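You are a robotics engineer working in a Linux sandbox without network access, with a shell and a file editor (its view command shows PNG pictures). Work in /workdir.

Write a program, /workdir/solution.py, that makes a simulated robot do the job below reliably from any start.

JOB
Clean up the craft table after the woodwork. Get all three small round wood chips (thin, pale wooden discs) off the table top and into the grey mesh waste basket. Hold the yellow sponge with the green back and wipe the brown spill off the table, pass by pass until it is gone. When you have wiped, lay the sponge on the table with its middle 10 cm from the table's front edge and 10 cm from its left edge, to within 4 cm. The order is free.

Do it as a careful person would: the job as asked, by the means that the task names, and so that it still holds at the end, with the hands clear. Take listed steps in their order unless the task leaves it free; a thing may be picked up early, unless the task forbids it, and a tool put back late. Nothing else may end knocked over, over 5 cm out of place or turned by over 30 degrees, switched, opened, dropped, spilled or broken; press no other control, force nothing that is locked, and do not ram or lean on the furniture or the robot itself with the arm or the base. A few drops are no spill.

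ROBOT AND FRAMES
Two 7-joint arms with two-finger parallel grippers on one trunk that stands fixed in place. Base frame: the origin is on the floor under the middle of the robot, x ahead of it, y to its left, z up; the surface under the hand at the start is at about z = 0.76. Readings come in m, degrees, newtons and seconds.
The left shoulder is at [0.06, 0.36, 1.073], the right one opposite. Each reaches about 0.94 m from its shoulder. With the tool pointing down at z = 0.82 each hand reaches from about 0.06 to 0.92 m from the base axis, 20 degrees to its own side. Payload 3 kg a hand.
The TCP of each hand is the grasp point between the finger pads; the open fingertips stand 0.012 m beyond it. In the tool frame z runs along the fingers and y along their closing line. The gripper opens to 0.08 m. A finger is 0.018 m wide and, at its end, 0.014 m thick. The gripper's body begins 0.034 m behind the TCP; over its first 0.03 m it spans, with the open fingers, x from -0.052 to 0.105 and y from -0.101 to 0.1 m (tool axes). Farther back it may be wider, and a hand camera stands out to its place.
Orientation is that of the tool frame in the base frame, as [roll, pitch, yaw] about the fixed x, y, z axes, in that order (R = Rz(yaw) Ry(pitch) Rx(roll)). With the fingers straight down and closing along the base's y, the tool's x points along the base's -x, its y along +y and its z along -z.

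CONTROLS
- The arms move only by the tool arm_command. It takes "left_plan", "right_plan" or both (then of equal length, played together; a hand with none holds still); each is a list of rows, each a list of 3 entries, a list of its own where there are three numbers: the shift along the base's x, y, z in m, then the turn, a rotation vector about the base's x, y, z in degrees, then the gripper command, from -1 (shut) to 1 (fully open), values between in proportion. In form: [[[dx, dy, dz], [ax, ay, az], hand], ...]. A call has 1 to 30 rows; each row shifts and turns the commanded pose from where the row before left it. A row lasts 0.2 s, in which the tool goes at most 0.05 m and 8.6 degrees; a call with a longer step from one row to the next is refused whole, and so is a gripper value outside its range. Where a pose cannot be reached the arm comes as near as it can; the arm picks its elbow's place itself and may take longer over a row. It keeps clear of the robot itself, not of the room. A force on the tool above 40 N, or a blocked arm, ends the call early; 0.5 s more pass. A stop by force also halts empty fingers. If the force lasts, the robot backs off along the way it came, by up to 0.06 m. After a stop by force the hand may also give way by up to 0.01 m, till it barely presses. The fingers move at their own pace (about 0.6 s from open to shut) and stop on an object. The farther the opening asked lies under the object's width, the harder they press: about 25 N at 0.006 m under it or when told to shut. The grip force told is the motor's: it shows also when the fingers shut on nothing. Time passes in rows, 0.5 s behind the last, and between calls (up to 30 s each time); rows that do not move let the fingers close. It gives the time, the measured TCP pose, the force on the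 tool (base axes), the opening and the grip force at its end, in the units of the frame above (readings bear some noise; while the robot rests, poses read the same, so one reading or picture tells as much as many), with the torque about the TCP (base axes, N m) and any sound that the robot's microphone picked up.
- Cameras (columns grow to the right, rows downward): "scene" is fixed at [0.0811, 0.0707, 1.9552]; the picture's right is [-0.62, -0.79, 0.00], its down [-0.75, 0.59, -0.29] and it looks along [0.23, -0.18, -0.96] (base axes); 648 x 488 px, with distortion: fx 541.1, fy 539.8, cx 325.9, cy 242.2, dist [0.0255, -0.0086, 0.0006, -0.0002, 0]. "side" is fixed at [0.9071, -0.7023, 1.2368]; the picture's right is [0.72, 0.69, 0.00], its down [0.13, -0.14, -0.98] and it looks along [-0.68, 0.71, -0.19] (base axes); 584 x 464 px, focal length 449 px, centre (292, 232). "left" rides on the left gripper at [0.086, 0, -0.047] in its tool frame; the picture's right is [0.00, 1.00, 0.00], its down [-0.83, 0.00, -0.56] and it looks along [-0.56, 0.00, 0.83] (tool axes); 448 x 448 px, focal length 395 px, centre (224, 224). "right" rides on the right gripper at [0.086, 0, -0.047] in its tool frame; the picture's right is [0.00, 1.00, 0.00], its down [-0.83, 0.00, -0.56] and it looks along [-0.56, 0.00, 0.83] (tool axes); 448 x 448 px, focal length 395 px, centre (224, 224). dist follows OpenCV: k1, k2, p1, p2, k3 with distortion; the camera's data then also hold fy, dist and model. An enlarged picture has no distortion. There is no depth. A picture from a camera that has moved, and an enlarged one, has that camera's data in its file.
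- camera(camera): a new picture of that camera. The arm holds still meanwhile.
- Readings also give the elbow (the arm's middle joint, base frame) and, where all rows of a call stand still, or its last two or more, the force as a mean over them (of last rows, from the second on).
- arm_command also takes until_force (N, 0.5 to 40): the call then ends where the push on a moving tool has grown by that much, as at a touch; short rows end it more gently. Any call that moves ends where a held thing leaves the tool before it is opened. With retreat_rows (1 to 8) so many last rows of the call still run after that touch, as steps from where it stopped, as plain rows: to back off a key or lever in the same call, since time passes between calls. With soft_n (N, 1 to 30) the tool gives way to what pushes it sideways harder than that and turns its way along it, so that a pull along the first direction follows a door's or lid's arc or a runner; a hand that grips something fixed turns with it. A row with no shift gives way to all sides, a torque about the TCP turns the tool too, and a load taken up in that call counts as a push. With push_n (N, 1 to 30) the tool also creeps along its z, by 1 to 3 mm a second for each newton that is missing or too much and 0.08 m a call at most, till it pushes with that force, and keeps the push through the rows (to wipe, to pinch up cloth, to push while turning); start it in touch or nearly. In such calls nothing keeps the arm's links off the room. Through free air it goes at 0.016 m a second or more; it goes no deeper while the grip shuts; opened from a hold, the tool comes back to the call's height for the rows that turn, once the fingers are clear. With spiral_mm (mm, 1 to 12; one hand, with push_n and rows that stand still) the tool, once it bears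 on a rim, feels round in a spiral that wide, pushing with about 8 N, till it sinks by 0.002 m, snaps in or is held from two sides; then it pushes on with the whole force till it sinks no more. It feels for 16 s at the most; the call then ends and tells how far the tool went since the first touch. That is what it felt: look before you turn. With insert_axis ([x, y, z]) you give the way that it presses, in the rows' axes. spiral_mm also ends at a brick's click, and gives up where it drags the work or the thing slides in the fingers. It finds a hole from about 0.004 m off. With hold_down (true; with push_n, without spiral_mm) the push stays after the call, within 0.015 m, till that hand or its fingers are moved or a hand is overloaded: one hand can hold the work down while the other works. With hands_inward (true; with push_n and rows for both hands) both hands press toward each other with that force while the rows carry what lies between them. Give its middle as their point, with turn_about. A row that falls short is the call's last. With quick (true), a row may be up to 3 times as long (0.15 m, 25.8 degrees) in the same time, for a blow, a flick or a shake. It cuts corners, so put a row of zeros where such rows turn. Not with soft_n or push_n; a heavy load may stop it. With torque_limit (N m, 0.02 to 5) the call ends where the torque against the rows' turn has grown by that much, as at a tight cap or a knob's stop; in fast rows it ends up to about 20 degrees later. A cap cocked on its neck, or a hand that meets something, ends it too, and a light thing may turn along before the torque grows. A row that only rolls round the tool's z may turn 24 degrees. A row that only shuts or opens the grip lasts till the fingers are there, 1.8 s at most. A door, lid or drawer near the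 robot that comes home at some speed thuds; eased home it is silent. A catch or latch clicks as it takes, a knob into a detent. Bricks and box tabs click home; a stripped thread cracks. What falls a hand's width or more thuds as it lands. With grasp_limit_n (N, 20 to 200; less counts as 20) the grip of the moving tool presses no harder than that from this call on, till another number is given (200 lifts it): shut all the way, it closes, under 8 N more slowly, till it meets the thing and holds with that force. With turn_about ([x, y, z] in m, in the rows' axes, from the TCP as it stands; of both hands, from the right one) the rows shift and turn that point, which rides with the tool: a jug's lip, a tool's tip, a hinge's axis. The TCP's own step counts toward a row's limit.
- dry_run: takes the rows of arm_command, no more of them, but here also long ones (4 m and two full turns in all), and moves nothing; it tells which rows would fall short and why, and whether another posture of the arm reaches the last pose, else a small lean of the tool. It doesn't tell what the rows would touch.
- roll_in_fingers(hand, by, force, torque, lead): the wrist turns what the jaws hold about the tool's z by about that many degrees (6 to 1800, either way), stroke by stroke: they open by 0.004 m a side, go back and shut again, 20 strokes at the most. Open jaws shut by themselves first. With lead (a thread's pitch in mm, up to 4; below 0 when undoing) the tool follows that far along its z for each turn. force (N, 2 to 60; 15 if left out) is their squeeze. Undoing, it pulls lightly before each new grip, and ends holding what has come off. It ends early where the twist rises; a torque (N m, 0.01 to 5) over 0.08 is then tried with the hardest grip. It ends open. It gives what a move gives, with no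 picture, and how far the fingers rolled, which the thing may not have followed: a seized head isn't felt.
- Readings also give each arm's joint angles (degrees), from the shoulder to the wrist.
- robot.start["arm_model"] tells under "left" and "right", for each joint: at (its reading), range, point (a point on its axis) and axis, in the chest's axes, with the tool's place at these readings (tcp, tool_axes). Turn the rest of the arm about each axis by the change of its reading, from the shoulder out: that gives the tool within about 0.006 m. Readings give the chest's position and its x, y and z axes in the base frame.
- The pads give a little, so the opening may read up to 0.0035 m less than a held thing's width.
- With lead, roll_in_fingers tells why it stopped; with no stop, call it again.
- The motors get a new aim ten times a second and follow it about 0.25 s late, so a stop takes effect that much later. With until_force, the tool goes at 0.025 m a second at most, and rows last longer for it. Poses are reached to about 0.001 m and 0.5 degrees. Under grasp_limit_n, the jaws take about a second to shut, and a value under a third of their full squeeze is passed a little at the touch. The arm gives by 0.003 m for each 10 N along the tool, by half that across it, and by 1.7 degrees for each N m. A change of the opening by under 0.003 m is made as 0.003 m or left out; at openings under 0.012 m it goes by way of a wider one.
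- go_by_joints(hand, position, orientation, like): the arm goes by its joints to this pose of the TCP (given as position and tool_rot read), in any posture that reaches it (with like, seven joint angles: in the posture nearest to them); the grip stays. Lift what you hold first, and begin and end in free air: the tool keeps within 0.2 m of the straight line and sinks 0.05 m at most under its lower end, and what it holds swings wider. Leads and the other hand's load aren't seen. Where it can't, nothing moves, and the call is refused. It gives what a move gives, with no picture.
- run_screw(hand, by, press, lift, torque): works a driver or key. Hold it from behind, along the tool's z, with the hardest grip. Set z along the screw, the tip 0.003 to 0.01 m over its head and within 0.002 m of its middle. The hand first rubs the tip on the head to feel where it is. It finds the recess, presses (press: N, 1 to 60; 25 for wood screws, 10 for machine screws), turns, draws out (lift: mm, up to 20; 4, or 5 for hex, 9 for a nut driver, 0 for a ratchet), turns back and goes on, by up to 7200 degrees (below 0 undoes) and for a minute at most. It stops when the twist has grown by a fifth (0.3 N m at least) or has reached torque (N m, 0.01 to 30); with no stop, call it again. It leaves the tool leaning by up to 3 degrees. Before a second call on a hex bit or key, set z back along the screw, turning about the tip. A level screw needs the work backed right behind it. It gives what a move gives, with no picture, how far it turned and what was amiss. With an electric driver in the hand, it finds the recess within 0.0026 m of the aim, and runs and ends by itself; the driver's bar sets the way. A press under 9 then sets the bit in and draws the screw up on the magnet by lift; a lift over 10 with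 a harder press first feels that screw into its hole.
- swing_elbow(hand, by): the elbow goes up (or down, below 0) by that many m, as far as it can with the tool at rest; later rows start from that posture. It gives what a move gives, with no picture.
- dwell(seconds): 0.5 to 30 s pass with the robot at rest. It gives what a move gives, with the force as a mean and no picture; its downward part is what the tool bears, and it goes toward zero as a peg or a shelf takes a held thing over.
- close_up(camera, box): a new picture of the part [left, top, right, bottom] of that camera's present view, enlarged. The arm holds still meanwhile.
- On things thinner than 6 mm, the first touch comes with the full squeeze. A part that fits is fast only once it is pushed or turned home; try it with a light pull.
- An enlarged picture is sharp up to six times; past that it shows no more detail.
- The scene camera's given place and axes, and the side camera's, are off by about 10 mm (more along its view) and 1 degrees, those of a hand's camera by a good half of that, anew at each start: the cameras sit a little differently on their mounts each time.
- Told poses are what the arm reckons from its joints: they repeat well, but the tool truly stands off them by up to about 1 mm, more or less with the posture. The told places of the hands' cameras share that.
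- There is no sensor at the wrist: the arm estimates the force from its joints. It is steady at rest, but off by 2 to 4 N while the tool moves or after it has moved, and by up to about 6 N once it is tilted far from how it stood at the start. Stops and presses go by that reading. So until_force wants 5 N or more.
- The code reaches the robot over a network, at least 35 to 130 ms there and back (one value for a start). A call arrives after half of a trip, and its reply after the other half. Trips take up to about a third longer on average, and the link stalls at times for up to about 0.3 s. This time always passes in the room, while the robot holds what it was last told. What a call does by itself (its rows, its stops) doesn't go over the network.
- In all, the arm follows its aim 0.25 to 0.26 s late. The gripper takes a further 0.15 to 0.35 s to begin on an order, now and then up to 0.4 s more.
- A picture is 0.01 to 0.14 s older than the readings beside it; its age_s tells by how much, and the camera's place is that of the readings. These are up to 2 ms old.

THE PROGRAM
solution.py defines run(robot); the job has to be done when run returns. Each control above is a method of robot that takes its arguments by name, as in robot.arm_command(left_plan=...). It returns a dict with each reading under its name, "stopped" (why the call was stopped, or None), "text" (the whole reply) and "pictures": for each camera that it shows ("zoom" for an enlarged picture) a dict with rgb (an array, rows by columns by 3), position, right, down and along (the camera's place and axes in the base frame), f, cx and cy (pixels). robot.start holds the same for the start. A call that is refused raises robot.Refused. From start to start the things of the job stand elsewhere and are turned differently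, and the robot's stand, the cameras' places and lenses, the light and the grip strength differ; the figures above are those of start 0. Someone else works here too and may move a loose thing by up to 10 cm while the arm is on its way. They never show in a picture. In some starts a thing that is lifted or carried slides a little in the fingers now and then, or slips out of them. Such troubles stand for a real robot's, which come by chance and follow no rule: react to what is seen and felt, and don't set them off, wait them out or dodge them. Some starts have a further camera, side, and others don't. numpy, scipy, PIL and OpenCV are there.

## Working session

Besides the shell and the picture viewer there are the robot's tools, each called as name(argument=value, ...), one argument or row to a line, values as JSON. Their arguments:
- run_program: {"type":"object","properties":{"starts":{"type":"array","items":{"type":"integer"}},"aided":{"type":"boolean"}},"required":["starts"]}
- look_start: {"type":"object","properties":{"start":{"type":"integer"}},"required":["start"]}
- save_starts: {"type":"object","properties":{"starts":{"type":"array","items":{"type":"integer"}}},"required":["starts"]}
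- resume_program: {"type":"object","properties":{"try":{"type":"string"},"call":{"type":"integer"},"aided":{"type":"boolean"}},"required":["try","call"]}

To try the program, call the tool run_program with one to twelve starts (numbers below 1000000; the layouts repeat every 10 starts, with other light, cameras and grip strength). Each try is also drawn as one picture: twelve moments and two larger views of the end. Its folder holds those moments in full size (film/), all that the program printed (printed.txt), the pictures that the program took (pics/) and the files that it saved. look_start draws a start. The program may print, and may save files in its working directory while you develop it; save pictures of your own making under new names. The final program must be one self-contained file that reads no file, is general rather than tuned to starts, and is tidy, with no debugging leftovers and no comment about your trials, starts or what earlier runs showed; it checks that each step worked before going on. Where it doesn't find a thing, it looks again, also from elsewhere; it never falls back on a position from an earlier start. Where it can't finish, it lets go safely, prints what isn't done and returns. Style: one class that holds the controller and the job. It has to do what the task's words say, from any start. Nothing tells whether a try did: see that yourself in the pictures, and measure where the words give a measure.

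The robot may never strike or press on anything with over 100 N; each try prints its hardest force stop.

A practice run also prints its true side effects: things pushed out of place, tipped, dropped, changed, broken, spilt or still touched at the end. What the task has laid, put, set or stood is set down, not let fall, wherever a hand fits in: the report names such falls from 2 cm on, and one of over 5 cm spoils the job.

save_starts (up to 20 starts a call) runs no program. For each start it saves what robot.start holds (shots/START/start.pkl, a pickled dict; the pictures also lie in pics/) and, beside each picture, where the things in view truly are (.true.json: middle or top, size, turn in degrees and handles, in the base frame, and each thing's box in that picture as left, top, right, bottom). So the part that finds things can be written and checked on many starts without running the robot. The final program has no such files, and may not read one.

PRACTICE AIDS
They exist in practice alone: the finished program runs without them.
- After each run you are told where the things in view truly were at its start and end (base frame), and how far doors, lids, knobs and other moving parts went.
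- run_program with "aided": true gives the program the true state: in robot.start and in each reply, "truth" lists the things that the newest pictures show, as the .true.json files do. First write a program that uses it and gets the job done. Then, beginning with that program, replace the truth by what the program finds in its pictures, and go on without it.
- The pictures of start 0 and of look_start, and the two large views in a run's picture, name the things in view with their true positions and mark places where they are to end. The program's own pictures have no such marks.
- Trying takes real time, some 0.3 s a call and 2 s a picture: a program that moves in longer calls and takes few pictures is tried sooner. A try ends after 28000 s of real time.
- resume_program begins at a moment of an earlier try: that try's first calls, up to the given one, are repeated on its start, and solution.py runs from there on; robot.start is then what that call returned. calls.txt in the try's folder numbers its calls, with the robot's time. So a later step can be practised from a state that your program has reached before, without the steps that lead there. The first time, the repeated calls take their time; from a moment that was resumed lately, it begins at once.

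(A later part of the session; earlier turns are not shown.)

```bash
cd /workdir; ls; cat build.sh; cat src/0_head.py; cat src/1_kin.py
```

```text
b1.py
b2.py
b3.py
b4.py
b5.py
b6.py
b7.py
b8.py
base_exp.py
build.sh
ds.py
e1.py
e2.py
e3.py
e4.py
e5.py
e6.py
e7.py
e8.py
e9.py
ed.py
ev.sh
kin.py
m.png
mont.py
moved.py
pics
runs
sheet.py
sheet2.py
sheet_a.png
sheet_b.png
sheet_c.png
sheet_l.png
shots
solution.py
src
src_v1
src_v2
start0
t1.py
t2.py
t3.py
t4.py
topng.py
cd /workdir/src; cat 0_head.py 1_kin.py 2_vision.py 3_job.py 4_run.py "$@" > ../solution.py; cd ..; python -c "import ast;ast.parse(open('solution.py').read())"; wc -l solution.py
"""Clean the craft table: chips into the basket, spill wiped, sponge laid at the corner."""
import itertools

import cv2
import numpy as np
from scipy import ndimage
from scipy.spatial.transform import Rotation

# The things of the job (m).
CHIP_COUNT, CHIP_RADIUS, CHIP_HEIGHT = 3, 0.0125, 0.004
SPONGE_LENGTH, SPONGE_WIDTH, SPONGE_HEIGHT = 0.09, 0.06, 0.032
BASKET_HEIGHT, RIM_RADIUS, FOOT_RADIUS = 0.29, 0.13, 0.108
SPONGE_INSET = 0.10
FREE_DEPTH, WORK_DEPTH, CLUTTER_HEIGHT = 0.2, 0.44, 0.09

# The robot (m).
SIDE = {"left": 1, "right": -1}
OTHER = {"left": "right", "right": "left"}
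FULL_OPENING, TIP_REACH, FINGER_HALF_WIDTH, FINGER_THICKNESS = 0.08, 0.012, 0.009, 0.014
CAMERA_PLACE = np.array([0.086, 0.0, -0.047])
CAMERA_SLANT = 34.2
PAD_CORNER = np.array([0.005, 0.0, 0.012])
UP = np.array([0.0, 0.0, 1.0])

# Balls that enclose the hand (tool x, y, z, radius) and the forearm (aside, behind the wrist, radius).
HAND_BALLS = np.array(
    [(0, 0, z, 0.052) for z in (-0.25, -0.207, -0.16, -0.12)]
    + [(0, y, z, 0.034) for y in (-0.075, -0.037, 0, 0.037, 0.075) for z in (-0.056, -0.085)]
    + [(0, -0.06, -0.125, 0.033), (0, 0.06, -0.125, 0.033), (-0.024, 0, -0.058, 0.03), (0.05, 0, -0.07, 0.03),
       (0.086, 0, -0.052, 0.027), (0, 0.03, -0.005, 0.02), (0, -0.03, -0.005, 0.02)])
FOREARM_BALLS = np.array(
    [(0, 0, 0.055), (0.045, 0, 0.055), (0.085, 0, 0.052), (0.09, 0.05, 0.048), (0.085, 0.1, 0.048),
     (0.07, 0.15, 0.052), (0.04, 0.2, 0.062), (0, 0.26, 0.066), (0, 0.33, 0.08)])

# How the job is done (m, N).
TRAVEL_HEIGHT = 0.38
PARKING = {"left": 0.55, "right": 0.66}
CHIP_OPENING, SPONGE_OPENING = 0.05, 0.042
SPONGE_GRIP_HEIGHT = 0.027
PINCH_CLEARANCE = 0.165
WIPE_FORCE, LANE_STEP, SPILL_REACH = 7.0, 0.03, 0.12


def attitude(heading, lean):
    """Tool axes with the camera facing `heading` and the fingers `lean` degrees ahead of straight down."""
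    angles = np.stack(np.broadcast_arrays(heading, -np.asarray(lean)), -1)
    return Rotation.from_euler("ZY", angles, degrees=True).as_matrix() @ np.diag([-1.0, 1.0, -1.0])


def bearing(vector):
    return np.degrees(np.arctan2(vector[..., 1], vector[..., 0]))


def direction(degrees):
    return np.stack([np.cos(np.radians(degrees)), np.sin(np.radians(degrees))], -1)


def wrapped(degrees):
    return (degrees + 180) % 360 - 180


def at_height(xy, z):
    xy = np.asarray(xy, float)[..., :2]
    return np.concatenate([xy, np.broadcast_to(z, xy.shape[:-1])[..., None]], -1)


def distance(a, b):
    return np.linalg.norm(np.asarray(a)[..., :2] - np.asarray(b)[..., :2], axis=-1)


def largest(mask):
    """The largest connected part of a mask."""
    labels = ndimage.label(mask)[0]
    return labels == 1 + np.argmax(np.bincount(labels.ravel(), minlength=2)[1:])


def choices(*options):
    """Every combination of the options, as one array for each of them."""
    return np.array(list(itertools.product(*options)), float).T


class CraftTableCleaner:
    """Drives the robot, finds the things in its pictures and does the job."""

    def __init__(self, robot):
        self.robot = robot
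        self.state = dict(robot.start)
        self.model = robot.start["arm_model"]
        self.chest = np.array(robot.start["chest position"])
        self.opening = dict.fromkeys(SIDE, FULL_OPENING)
        self.backdrop = dict.fromkeys(SIDE, 0.0)
        self.camera_shift = dict.fromkeys(SIDE, np.zeros(3))
        self.table_z = 0.76
        self.corner = None
        self.table_axes = np.eye(2)
        self.basket = None
        self.spill = None
        self.clutter = np.zeros((0, 3))
        self.failed_grips = []
        self.lanes_left = []
        self.binned = 0
        self.wiped = self.laid = False

    # ---------------------------------------------------------------- arm model

    def forward(self, hand, joints):
        """TCP, tool axes, joint points and joint axes for each row of joint angles."""
        arm = self.model[hand]
        turn = np.tile(np.eye(3), (len(joints), 1, 1))
        shift = np.tile(self.chest, (len(joints), 1))
        points, axes = [], []
        for j, (point, axis) in enumerate(zip(np.array(arm["point"]), np.array(arm["axis"]))):
            points.append(turn @ point + shift)
            axes.append(turn @ axis)
            turn = turn @ Rotation.from_rotvec(np.outer(joints[:, j] - arm["at"][j], axis), degrees=True).as_matrix()
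            shift = points[-1] - turn @ point
        tcp = turn @ np.array(arm["tcp"]) + shift
        return tcp, turn @ np.array(arm["tool_axes"]).T, np.stack(points, 1), np.stack(axes, 1)

    def inverse(self, hand, joints, position, axes, rounds):
        """The least change of the joints that reaches each pose, and what is left of the way."""
        for _ in range(rounds):
            tcp, tool, points, hinges = self.forward(hand, joints)
            error = np.hstack([position - tcp, Rotation.from_matrix(axes @ tool.transpose(0, 2, 1)).as_rotvec()])
            jacobian = np.concatenate([np.cross(hinges, tcp[:, None] - points), hinges], 2)
            square = jacobian.transpose(0, 2, 1) @ jacobian + 1e-5 * np.eye(6)
            step = np.degrees(jacobian @ np.linalg.solve(square, error[..., None]))[..., 0]
            joints = joints + step / np.maximum(1, np.abs(step).max(1, keepdims=True) / 20)
        return joints, np.linalg.norm(error, axis=1)

    def shoulder(self, hand):
        return self.chest + self.model[hand]["point"][0]

    def posture(self, hand, position, axes, swivel=0):
        """Elbow-up joint angles for each pose, the arm twisted by about `swivel`, and their margin."""
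        side = SIDE[hand]
        azimuth = bearing(position - 0.2 * axes[:, :, 2] - self.shoulder(hand))
        joints = np.tile([0.0, 5, 0, 125, 0, 50, 0], (len(position), 1))
        joints[:, 0] = -side * azimuth - swivel
        joints[:, 2] = swivel
        joints[:, 6] = wrapped(side * (bearing(axes[:, :, 1]) - 90 - azimuth) + 45) - 45
        joints, miss = self.inverse(hand, joints, position, axes, 16)
        return joints, np.where(miss < 2e-3, self.margin(hand, joints), -1.0)

    def margin(self, hand, joints):
        """Room between the arm and the basket (m); below zero also near the end of a joint."""
        low, high = np.array(self.model[hand]["range"]).T
        low[3] += 35
        slack = np.minimum(joints - low, high - joints).min(1) - 4
        room = np.where(slack < 0, -1.0, 0.1)
        if self.basket is None:
            return room
        tcp, tool, points, hinges = self.forward(hand, joints)
        wrist, aside = points[:, 5], -SIDE[hand] * hinges[:, 5]
        back = hinges[:, 4] * np.sign(np.sum(hinges[:, 4] * (points[:, 3] - wrist), 1, keepdims=True))
        centres = np.concatenate([tcp[:, None] + HAND_BALLS[:, :3] @ tool.transpose(0, 2, 1),
                                  wrist[:, None] + FOREARM_BALLS[:, :2] @ np.stack([aside, back], 1)], 1)
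        rise = (centres[..., 2] - self.table_z) / BASKET_HEIGHT
        beside = distance(centres, self.basket) - np.interp(rise, [0, 1], [FOOT_RADIUS, RIM_RADIUS])
        above = (rise - 1) * BASKET_HEIGHT
        gap = np.where((beside > 0) & (above > 0), np.hypot(beside, above), np.maximum(beside, above))
        return np.minimum(room, (gap - np.r_[HAND_BALLS[:, 3], FOREARM_BALLS[:, 2]]).min(1))

    def trace(self, hand, joints, route):
        """Follow straight lines through (position, axes) pairs as the arm would: last joints, least margin."""
        start, start_axes = self.forward(hand, joints)[:2]
        least = np.full(len(joints), 0.1)
        for end, end_axes in route:
            turn = Rotation.from_matrix(end_axes @ start_axes.transpose(0, 2, 1)).as_rotvec()
            count = int(max(np.abs(end - start).max() / 0.03, np.abs(turn).max() / 0.15)) + 1
            for part in np.arange(1, count + 1) / count:
                axes = Rotation.from_rotvec(part * turn).as_matrix() @ start_axes
                joints, miss = self.inverse(hand, joints, start + part * (end - start), axes, 3)
                least = np.minimum(least, np.where(miss < 3e-3, self.margin(hand, joints), -1.0))
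            start, start_axes = self.forward(hand, joints)[:2]
        return joints, least

    # ---------------------------------------------------------------- controller

    def call(self, control, **arguments):
        reply = getattr(self.robot, control)(**arguments)
        self.state.update(reply)
        return reply

    def position(self, hand):
        return np.array(self.state[hand + "_position"])

    def axes(self, hand):
        return Rotation.from_euler("xyz", self.state[hand + "_tool_rot"], degrees=True).as_matrix()

    def heading(self, hand):
        return bearing(self.axes(hand)[:, 1]) - 90

    def joints(self, hand, copies=1):
        return np.tile(np.array(self.state[hand + "_joint angles"], float), (copies, 1))

    def rows(self, hand, shift, turn=(0, 0, 0), count=1, **options):
        """Spread a shift and a turn over `count` rows; returns why the arm stopped early, if it did."""
        row = [(np.array(shift) / count).tolist(), (np.array(turn) / count).tolist(),
               2 * self.opening[hand] / FULL_OPENING - 1]
        for done in range(0, count, 30):
            stopped = self.call("arm_command", **{hand + "_plan": [row] * min(30, count - done)}, **options)["stopped"]
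            if stopped:
                return stopped
        return None

    def drive(self, hand, position, axes, step, **options):
        """Straight toward a pose, and on where a held thing only shifts; returns why the arm stopped early."""
        for _ in range(8):
            shift = position - self.position(hand)
            turn = Rotation.from_matrix(axes @ self.axes(hand).T).as_rotvec(degrees=True)
            count = int(max(np.linalg.norm(shift) / step, np.linalg.norm(turn) / 7.5)) + 1
            stopped = self.rows(hand, shift, turn, count, **options)
            if not (stopped and "held thing" in stopped and self.holding(hand)):
                break
        return stopped

    def move(self, hand, position, axes=None, step=0.04):
        """Straight to a pose. Returns False if a held thing is lost on the way."""
        loaded = self.holding(hand)
        stopped = self.drive(hand, position, self.axes(hand) if axes is None else axes, step)
        if loaded and not self.holding(hand):
            return False
        if stopped or np.linalg.norm(position - self.position(hand)) > 0.015:
            raise RuntimeError(stopped or "the %s hand fell short of its aim" % hand)
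        return True

    def set_opening(self, hand, opening):
        self.opening[hand] = opening
        self.rows(hand, (0, 0, 0))

    def holding(self, hand):
        width = self.state[hand + "_grip_width"]
        return self.opening[hand] < CHIP_OPENING and width > 0.003 and self.state[hand + "_gripper_force"] > 1.5

    def feel(self, hand, position, step, force=5):
        """Straight toward a position until the tool touches something; True if it did."""
        return bool(self.drive(hand, position, self.axes(hand), step, until_force=force))

    def rise(self, hand):
        """Up to travel height on the roomiest of a few straight ways."""
        here, axes = self.position(hand), self.axes(hand)
        height = self.table_z + TRAVEL_HEIGHT
        if here[2] > height - 0.03:
            return
        if here[2] < self.table_z + 0.07:
            self.move(hand, here - 0.06 * axes[:, 2])
            here = self.position(hand)
        aside, way = choices((0, 0.05, 0.1, 0.15), range(0, 360, 45))
        ends = at_height(here[:2] + aside[:, None] * direction(way), height)
        margin = self.trace(hand, self.joints(hand, len(ends)), [(ends, axes)])[1]
        self.move(hand, ends[np.argmax(np.minimum(margin, 0.05) - 0.05 * aside)])

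    def travel(self, hand, position, axes, joints):
        """Take an empty hand above everything on the table to a pose, in the posture `joints`."""
        self.rise(hand)
        angles = Rotation.from_matrix(axes).as_euler("xyz", degrees=True)
        try:
            self.call("go_by_joints", hand=hand, position=position.tolist(), orientation=angles.tolist(),
                      like=joints.tolist())
        except self.robot.Refused:
            self.move(hand, position, axes)
        if np.linalg.norm(position - self.position(hand)) > 0.01:
            self.move(hand, position, axes)
```

```bash
cd /workdir; cat src/2_vision.py
```

```text
    # ---------------------------------------------------------------- pictures

    def view(self, camera):
        """A new picture. That of a hand's camera has its place put right and the fingers masked."""
        view = dict(self.call("camera", camera=camera)["pictures"][camera])
        view["rgb"] = np.float32(view["rgb"]) + 1
        view["basis"] = np.array([view["right"], view["down"], view["along"]])
        view["clear"] = np.ones(view["rgb"].shape[:2], np.float32)
        view["wood"] = self.wood_colour(view["rgb"])
        if camera in SIDE:
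            if self.opening[camera] == CHIP_OPENING:
                self.calibrate(camera, view)
            view["position"] = view["position"] + self.camera_shift[camera] @ view["basis"]
            gap = self.state[camera + "_grip_width"] / 2 - 0.003
            corners = self.position(camera) + [(0.008, -gap, 0.014), (0.008, gap, 0.014)] @ self.axes(camera).T
            (left, top), (right, _) = self.project(view, corners).astype(int)
            view["clear"][top:, :max(left, 0)] = view["clear"][top:, right:] = 0
        return view

    def calibrate(self, hand, view):
        """Find how far a hand's camera sits off its told place from the corners of the dark finger pads."""
        self.backdrop[hand] = np.maximum(self.backdrop[hand], cv2.GaussianBlur(view["rgb"][..., 0], (0, 0), 1))
        dark = ndimage.binary_opening(self.backdrop[hand] < 0.42 * view["wood"][0], np.ones((5, 5)))
        labels = ndimage.label(dark)[0]
        corners = []
        for columns, inner in ((slice(50, 170), np.max), (slice(280, 400), np.min)):
            counts = np.bincount(labels[400:, columns].ravel(), minlength=2)[1:]
            pad = labels == 1 + np.argmax(counts)
            top = np.argmax(pad.sum(1) > 20)
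            if counts.max() < 200 or not 300 < top < 435:
                return
            corners.append((inner(np.nonzero(pad[top:top + 9])[1]), top))
        (left, left_top), (right, right_top) = corners
        depth = view["f"] * self.state[hand + "_grip_width"] / max(right - left, 1)
        seen = depth * np.array([(left + right + 1) / 2 - view["cx"], (left_top + right_top) / 2 - view["cy"], view["f"]])
        shift = view["basis"] @ (self.position(hand) + self.axes(hand) @ PAD_CORNER - view["position"]) - seen / view["f"]
        if abs(left_top - right_top) < 12 and np.linalg.norm(shift) < 0.022:
            self.camera_shift[hand] = shift

    @staticmethod
    def project(view, points):
        """Column and row of points in a picture."""
        local = (points - view["position"]) @ view["basis"].T
        flat = local[..., :2] / np.maximum(local[..., 2:], 1e-3)
        square = np.minimum(np.sum(flat ** 2, -1, keepdims=True), 1)
        k1, k2 = view.get("dist", (0, 0))[:2]
        focal, centre = np.array([view["f"], view.get("fy", view["f"])]), np.array([view["cx"], view["cy"]])
        return flat * (1 + k1 * square + k2 * square ** 2) * focal + centre - 0.5

    @staticmethod
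    def wood_colour(rgb):
        """The colour of the well lit table top in a picture."""
        colours = cv2.blur(rgb, (5, 5))[::4, ::4].reshape(-1, 3)
        red, green, blue = colours.T
        woody = (red > 0.98 * green) & (red < 1.45 * green) & (blue > 0.5 * green) & (blue < 0.9 * green)
        warmth = np.where(woody, red + green - 2 * blue, 0)
        return np.median(colours[warmth >= np.percentile(warmth, 90)], 0)

    def pixel_size(self, view, point):
        return np.linalg.norm(at_height(point, self.table_z) - view["position"]) / view["f"]

    def flatten(self, view, area, height, step, blur=0.0):
        """A picture as a map of the level `height` above the table: places, where it shows them, and
        how much lighter, redder and bluer than the table top they are (logarithms)."""
        places = np.stack(np.meshgrid(*[np.arange(a, b, step) for a, b in zip(*area)], indexing="ij"), -1)
        pixels = np.float32(self.project(view, at_height(places, self.table_z + height)))
        sigma = max(0.3, max(blur, 0.45 * step) / self.pixel_size(view, np.mean(area, 0)))
        rgb = cv2.remap(cv2.GaussianBlur(view["rgb"], (0, 0), sigma), pixels, None, cv2.INTER_LINEAR,
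                        borderMode=cv2.BORDER_REPLICATE)
        red, green, blue = np.moveaxis(np.log(rgb / view["wood"]), -1, 0)
        shown = cv2.remap(view["clear"], pixels, None, cv2.INTER_LINEAR) > 0.99
        return places, shown, (red + green) / 2, red - green, blue - green

    @staticmethod
    def wooden(light, red, blue):
        return (np.abs(red) < 0.14) & (np.abs(blue) < 0.22) & (light > -0.9)

    def area_under(self, view, reach=0.4):
        """The bounds of the part of the table's working depth that a picture may show."""
        middle = view["position"] + view["along"] * (view["position"][2] - self.table_z) / -view["along"][2]
        corners = np.array([self.on_table(x, y) for x in (0, WORK_DEPTH) for y in (0, 1.3)])
        low = np.clip(middle[:2] - reach, corners.min(0) - 0.01, corners.max(0) - 0.1)
        return low, np.clip(middle[:2] + reach, low + 0.1, corners.max(0) + 0.01)

    def open_top(self, view, places, inset):
        """Which places lie `inset` inside the table's edges and are not seen through the basket."""
        free = self.from_edges(places).min(-1) > inset
        eye = view["position"][2] - self.table_z
        for height in np.linspace(0, min(eye, BASKET_HEIGHT), 6):
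            sight = places + (view["position"][:2] - places) * height / eye
            radius = np.interp(height, [0, BASKET_HEIGHT], [FOOT_RADIUS, RIM_RADIUS + 0.02])
            free = free & (distance(sight, self.basket) > radius)
        return free

    # ---------------------------------------------------------------- things in a picture

    def table_in(self, view):
        """The table's front left corner and its axes (inward from the front edge, to the left), or None."""
        step = 0.002
        places, shown, light, red, blue = self.flatten(view, ((0.05, -0.3), (1.1, 0.9)), 0, step, blur=step)
        warm = np.exp(light)[..., None] * np.exp(np.stack([red / 2, -red / 2, blue - red / 2], -1)) * view["wood"]
        top = largest(ndimage.binary_opening(shown & (warm @ [1, 1, -2] > 0.68 * view["wood"] @ [1, 1, -2]), np.ones((7, 7))))
        inside = ndimage.binary_erosion(shown, iterations=3)
        rows, columns = np.nonzero(top.any(1))[0], np.nonzero(top.any(0))[0]
        front = np.argmax(top, 0)[columns], columns
        left = rows, top.shape[1] - 1 - np.argmax(top[:, ::-1], 1)[rows]
        front, left = places[front][inside[front]], places[left][inside[left]]
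        if min(len(front), len(left)) * step < 0.12:
            return None
        fits = []
        for angle in np.arange(-15, 15.1, 0.25):
            axes = np.stack([direction(angle), direction(angle + 90)], 1)
            offsets, lengths = [], []
            for across in (front @ axes[:, 0], left @ axes[:, 1]):
                close = np.abs(across[:, None] - across) < 0.003
                offsets.append(across[close[np.argmax(close.sum(1))]].mean())
                lengths.append(step * np.maximum(0, 1 - np.abs(across - offsets[-1]) / 0.006).sum())
            fits.append((lengths, axes @ offsets, axes))
        lengths, corner, axes = max(fits, key=lambda fit: sum(fit[0]))
        return (corner, axes) if min(lengths) > 0.1 else None

    def basket_in(self, view):
        """Where the basket's grey bottom and, above it, its rim fit a picture, or None."""
        step, reach = 0.003, 55
        radius = step * np.hypot(*np.mgrid[-reach:reach + 1, -reach:reach + 1])

        def ring(at, width):
            weights = np.float32(np.exp(-0.5 * ((radius - at) / width) ** 2))
            return weights / weights.sum()

        def evidence(height, kernel):
            places, shown, light, red, blue = self.flatten(view, ((0.0, -1.0), (1.2, 0.6)), height, step)
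            grey = np.clip((blue - red) / 0.3, 0, 1) * np.clip((light + 1.5) / 0.4, 0, 1)
            return places, np.maximum(0, cv2.filter2D(np.float32(np.where(shown, grey, 0.2)), -1, kernel))

        middle = RIM_RADIUS - 0.003
        places, bottom = evidence(0.015, (ring(0.03, 0.02) + ring(0.065, 0.015) + ring(0.095, 0.006)) / 3 - ring(0.135, 0.008))
        rim = evidence(BASKET_HEIGHT - 0.003, ring(middle, 0.002) - (ring(middle - 0.013, 0.003) + ring(middle + 0.013, 0.003)) / 2)[1]
        best = np.unravel_index(np.argmax(rim * bottom), rim.shape)
        return places[best] if rim[best] > 0.12 and bottom[best] > 0.45 else None

    def chips_in(self, view, area, step):
        """(score, place) of each wood-coloured patch of a chip's size with a dark line or another
        colour round it, the clearest first."""
        margin = CHIP_RADIUS + 0.009
        places, shown, light, red, blue = self.flatten(view, (area[0] - margin, area[1] + margin), CHIP_HEIGHT, step)
        reach = int(margin / step)
        offsets = step * np.stack(np.mgrid[-reach:reach + 1, -reach:reach + 1], -1)
        outside, sector = np.linalg.norm(offsets, axis=-1) - CHIP_RADIUS, bearing(offsets) // 30 % 12
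        pixel = np.clip(0.9 * self.pixel_size(view, np.mean(area, 0)), 0.0007, 0.0016)

        def mean(image, weights):
            return cv2.filter2D(np.float32(image), -1, np.float32(weights / weights.sum()))[reach:-reach, reach:-reach]

        def ring(image, at, width):
            return np.array([mean(image, np.exp(-0.8 * ((outside - at) / width) ** 2) * (sector == k)) for k in range(12)])

        wooden = self.wooden(light, red, blue)
        inner, line, outer = ring(light, -1.3 * pixel, pixel), ring(light, 1.3 * pixel, pixel), ring(light, 0.0065, 0.0013)
        depth = np.minimum(inner, (inner + outer) / 2) - line
        if pixel > 0.001:
            # From afar, a dark line counts only where it is no part of a cord, an edge or a stain.
            labels = ndimage.label(~wooden | ~shown | (light < ndimage.grey_closing(light, int(0.012 / step)) - 0.3))[0]
            extent = np.array([0] + [max(span.stop - span.start for span in box) for box in ndimage.find_objects(labels)])
            depth[(ring(extent[labels] * step > 0.04, 1.3 * pixel, 1.5 * pixel) > 0.08) | (outer < inner - 0.18)] = 0
        on_wood = np.minimum(np.sort(depth, 0)[1:10], 0.2).mean(0) * (mean(wooden & shown, (outside > 0.004) & (outside < 0.009)) > 0.4)
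        top = mean(wooden & shown, outside < -2 * pixel)
        on_other = 0.4 * (mean(~wooden & shown, (outside > pixel) & (outside < 0.004)) * top ** 4 - 0.7)
        score = np.maximum(on_wood, on_other) * (top > 0.97)
        peaks = (score > 0.02) & (score == ndimage.maximum_filter(score, int(0.025 / step)))
        found = zip(score[peaks], places[reach:-reach, reach:-reach][peaks])
        return sorted((chip for chip in found if self.open_top(view, chip[1], -0.005)), key=lambda chip: -chip[0])

    def chips_inside(self, view):
        """How many chips a picture shows on the basket's bottom; one that lies on another is missed."""
        step = 0.001
        places, shown, light, red, blue = self.flatten(view, (self.basket - 0.11, self.basket + 0.11), 0.008, step, 0.0015)
        bottom = distance(places, self.basket) < FOOT_RADIUS - 0.01
        wood = shown & bottom & (red - blue > np.median((red - blue)[bottom]) / 2) & (red < 0.2) & (light > -0.8)
        labels = ndimage.label(ndimage.binary_opening(wood, np.ones((11, 11))))[0]
        return int(np.round(np.bincount(labels.ravel())[1:] * step ** 2 / (np.pi * CHIP_RADIUS ** 2)).sum())

    def sponge_in(self, view):
        """The middle of the sponge's green back and the bearing of its long side, or None."""
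        step = 0.001
        places, shown, _, red, blue = self.flatten(view, self.area_under(view), SPONGE_HEIGHT, step, blur=step)
        green = shown & (red < -0.5)
        inner_blue = cv2.GaussianBlur(blue * green, (0, 0), 3) / (cv2.GaussianBlur(1.0 * green, (0, 0), 3) + 1e-6)
        labels = ndimage.label(ndimage.binary_opening(green & (inner_blue < -0.05), np.ones((7, 7))))[0]
        for label, box in enumerate(ndimage.find_objects(labels), 1):
            patch = places[box][labels[box] == label]
            middle, sides, angle = cv2.minAreaRect(np.float32(patch / step))
            misfit = np.abs(step * np.sort(sides) - [SPONGE_WIDTH, SPONGE_LENGTH])
            if misfit[0] < 0.007 and misfit[1] < 0.011 and len(patch) > 0.8 * np.prod(sides):
                return step * np.array(middle), angle + 90 * (sides[1] > sides[0])
        return None

    def stains_in(self, view):
        """Points of the table top that are browner than its wood, and their excess of brown."""
        step = 0.001
        places, shown, _, red, blue = self.flatten(view, self.area_under(view), 0, step, blur=0.0012)
        bare = shown & self.open_top(view, places, 0.012) & ~ndimage.maximum_filter(red < -0.5, 37)
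        red, blue = (tint - np.median(tint[bare] if bare.any() else tint) for tint in (red, blue))
        stain = ndimage.binary_opening(bare & (red - blue > 0.1) & (blue < -0.04), np.ones((3, 3)))
        return places[stain], (red - blue)[stain]

    def clutter_in(self, view):
        """Points on top of what lies on the table: the sponge, flat stains and papers, and shaded, tall things."""
        step = 0.003
        places, shown, light, red, blue = self.flatten(view, self.area_under(view), 0, step)
        other = shown & self.open_top(view, places, 0.012) & ~self.wooden(light, red, blue)
        labels, count = ndimage.label(ndimage.binary_erosion(other))
        height = np.zeros(other.shape)
        for label in range(1, count + 1):
            patch = labels == label
            if np.median(blue[patch]) < -0.05:
                height[patch] = np.where(red[patch] < 0.15, SPONGE_HEIGHT, CHIP_HEIGHT)
            else:
                height[patch] = CLUTTER_HEIGHT if light[patch].std() > 0.2 else CHIP_HEIGHT
        height = ndimage.maximum_filter(height, 3)[::3, ::3]
        return at_height(places[::3, ::3], self.table_z + height)[height > 0]
```

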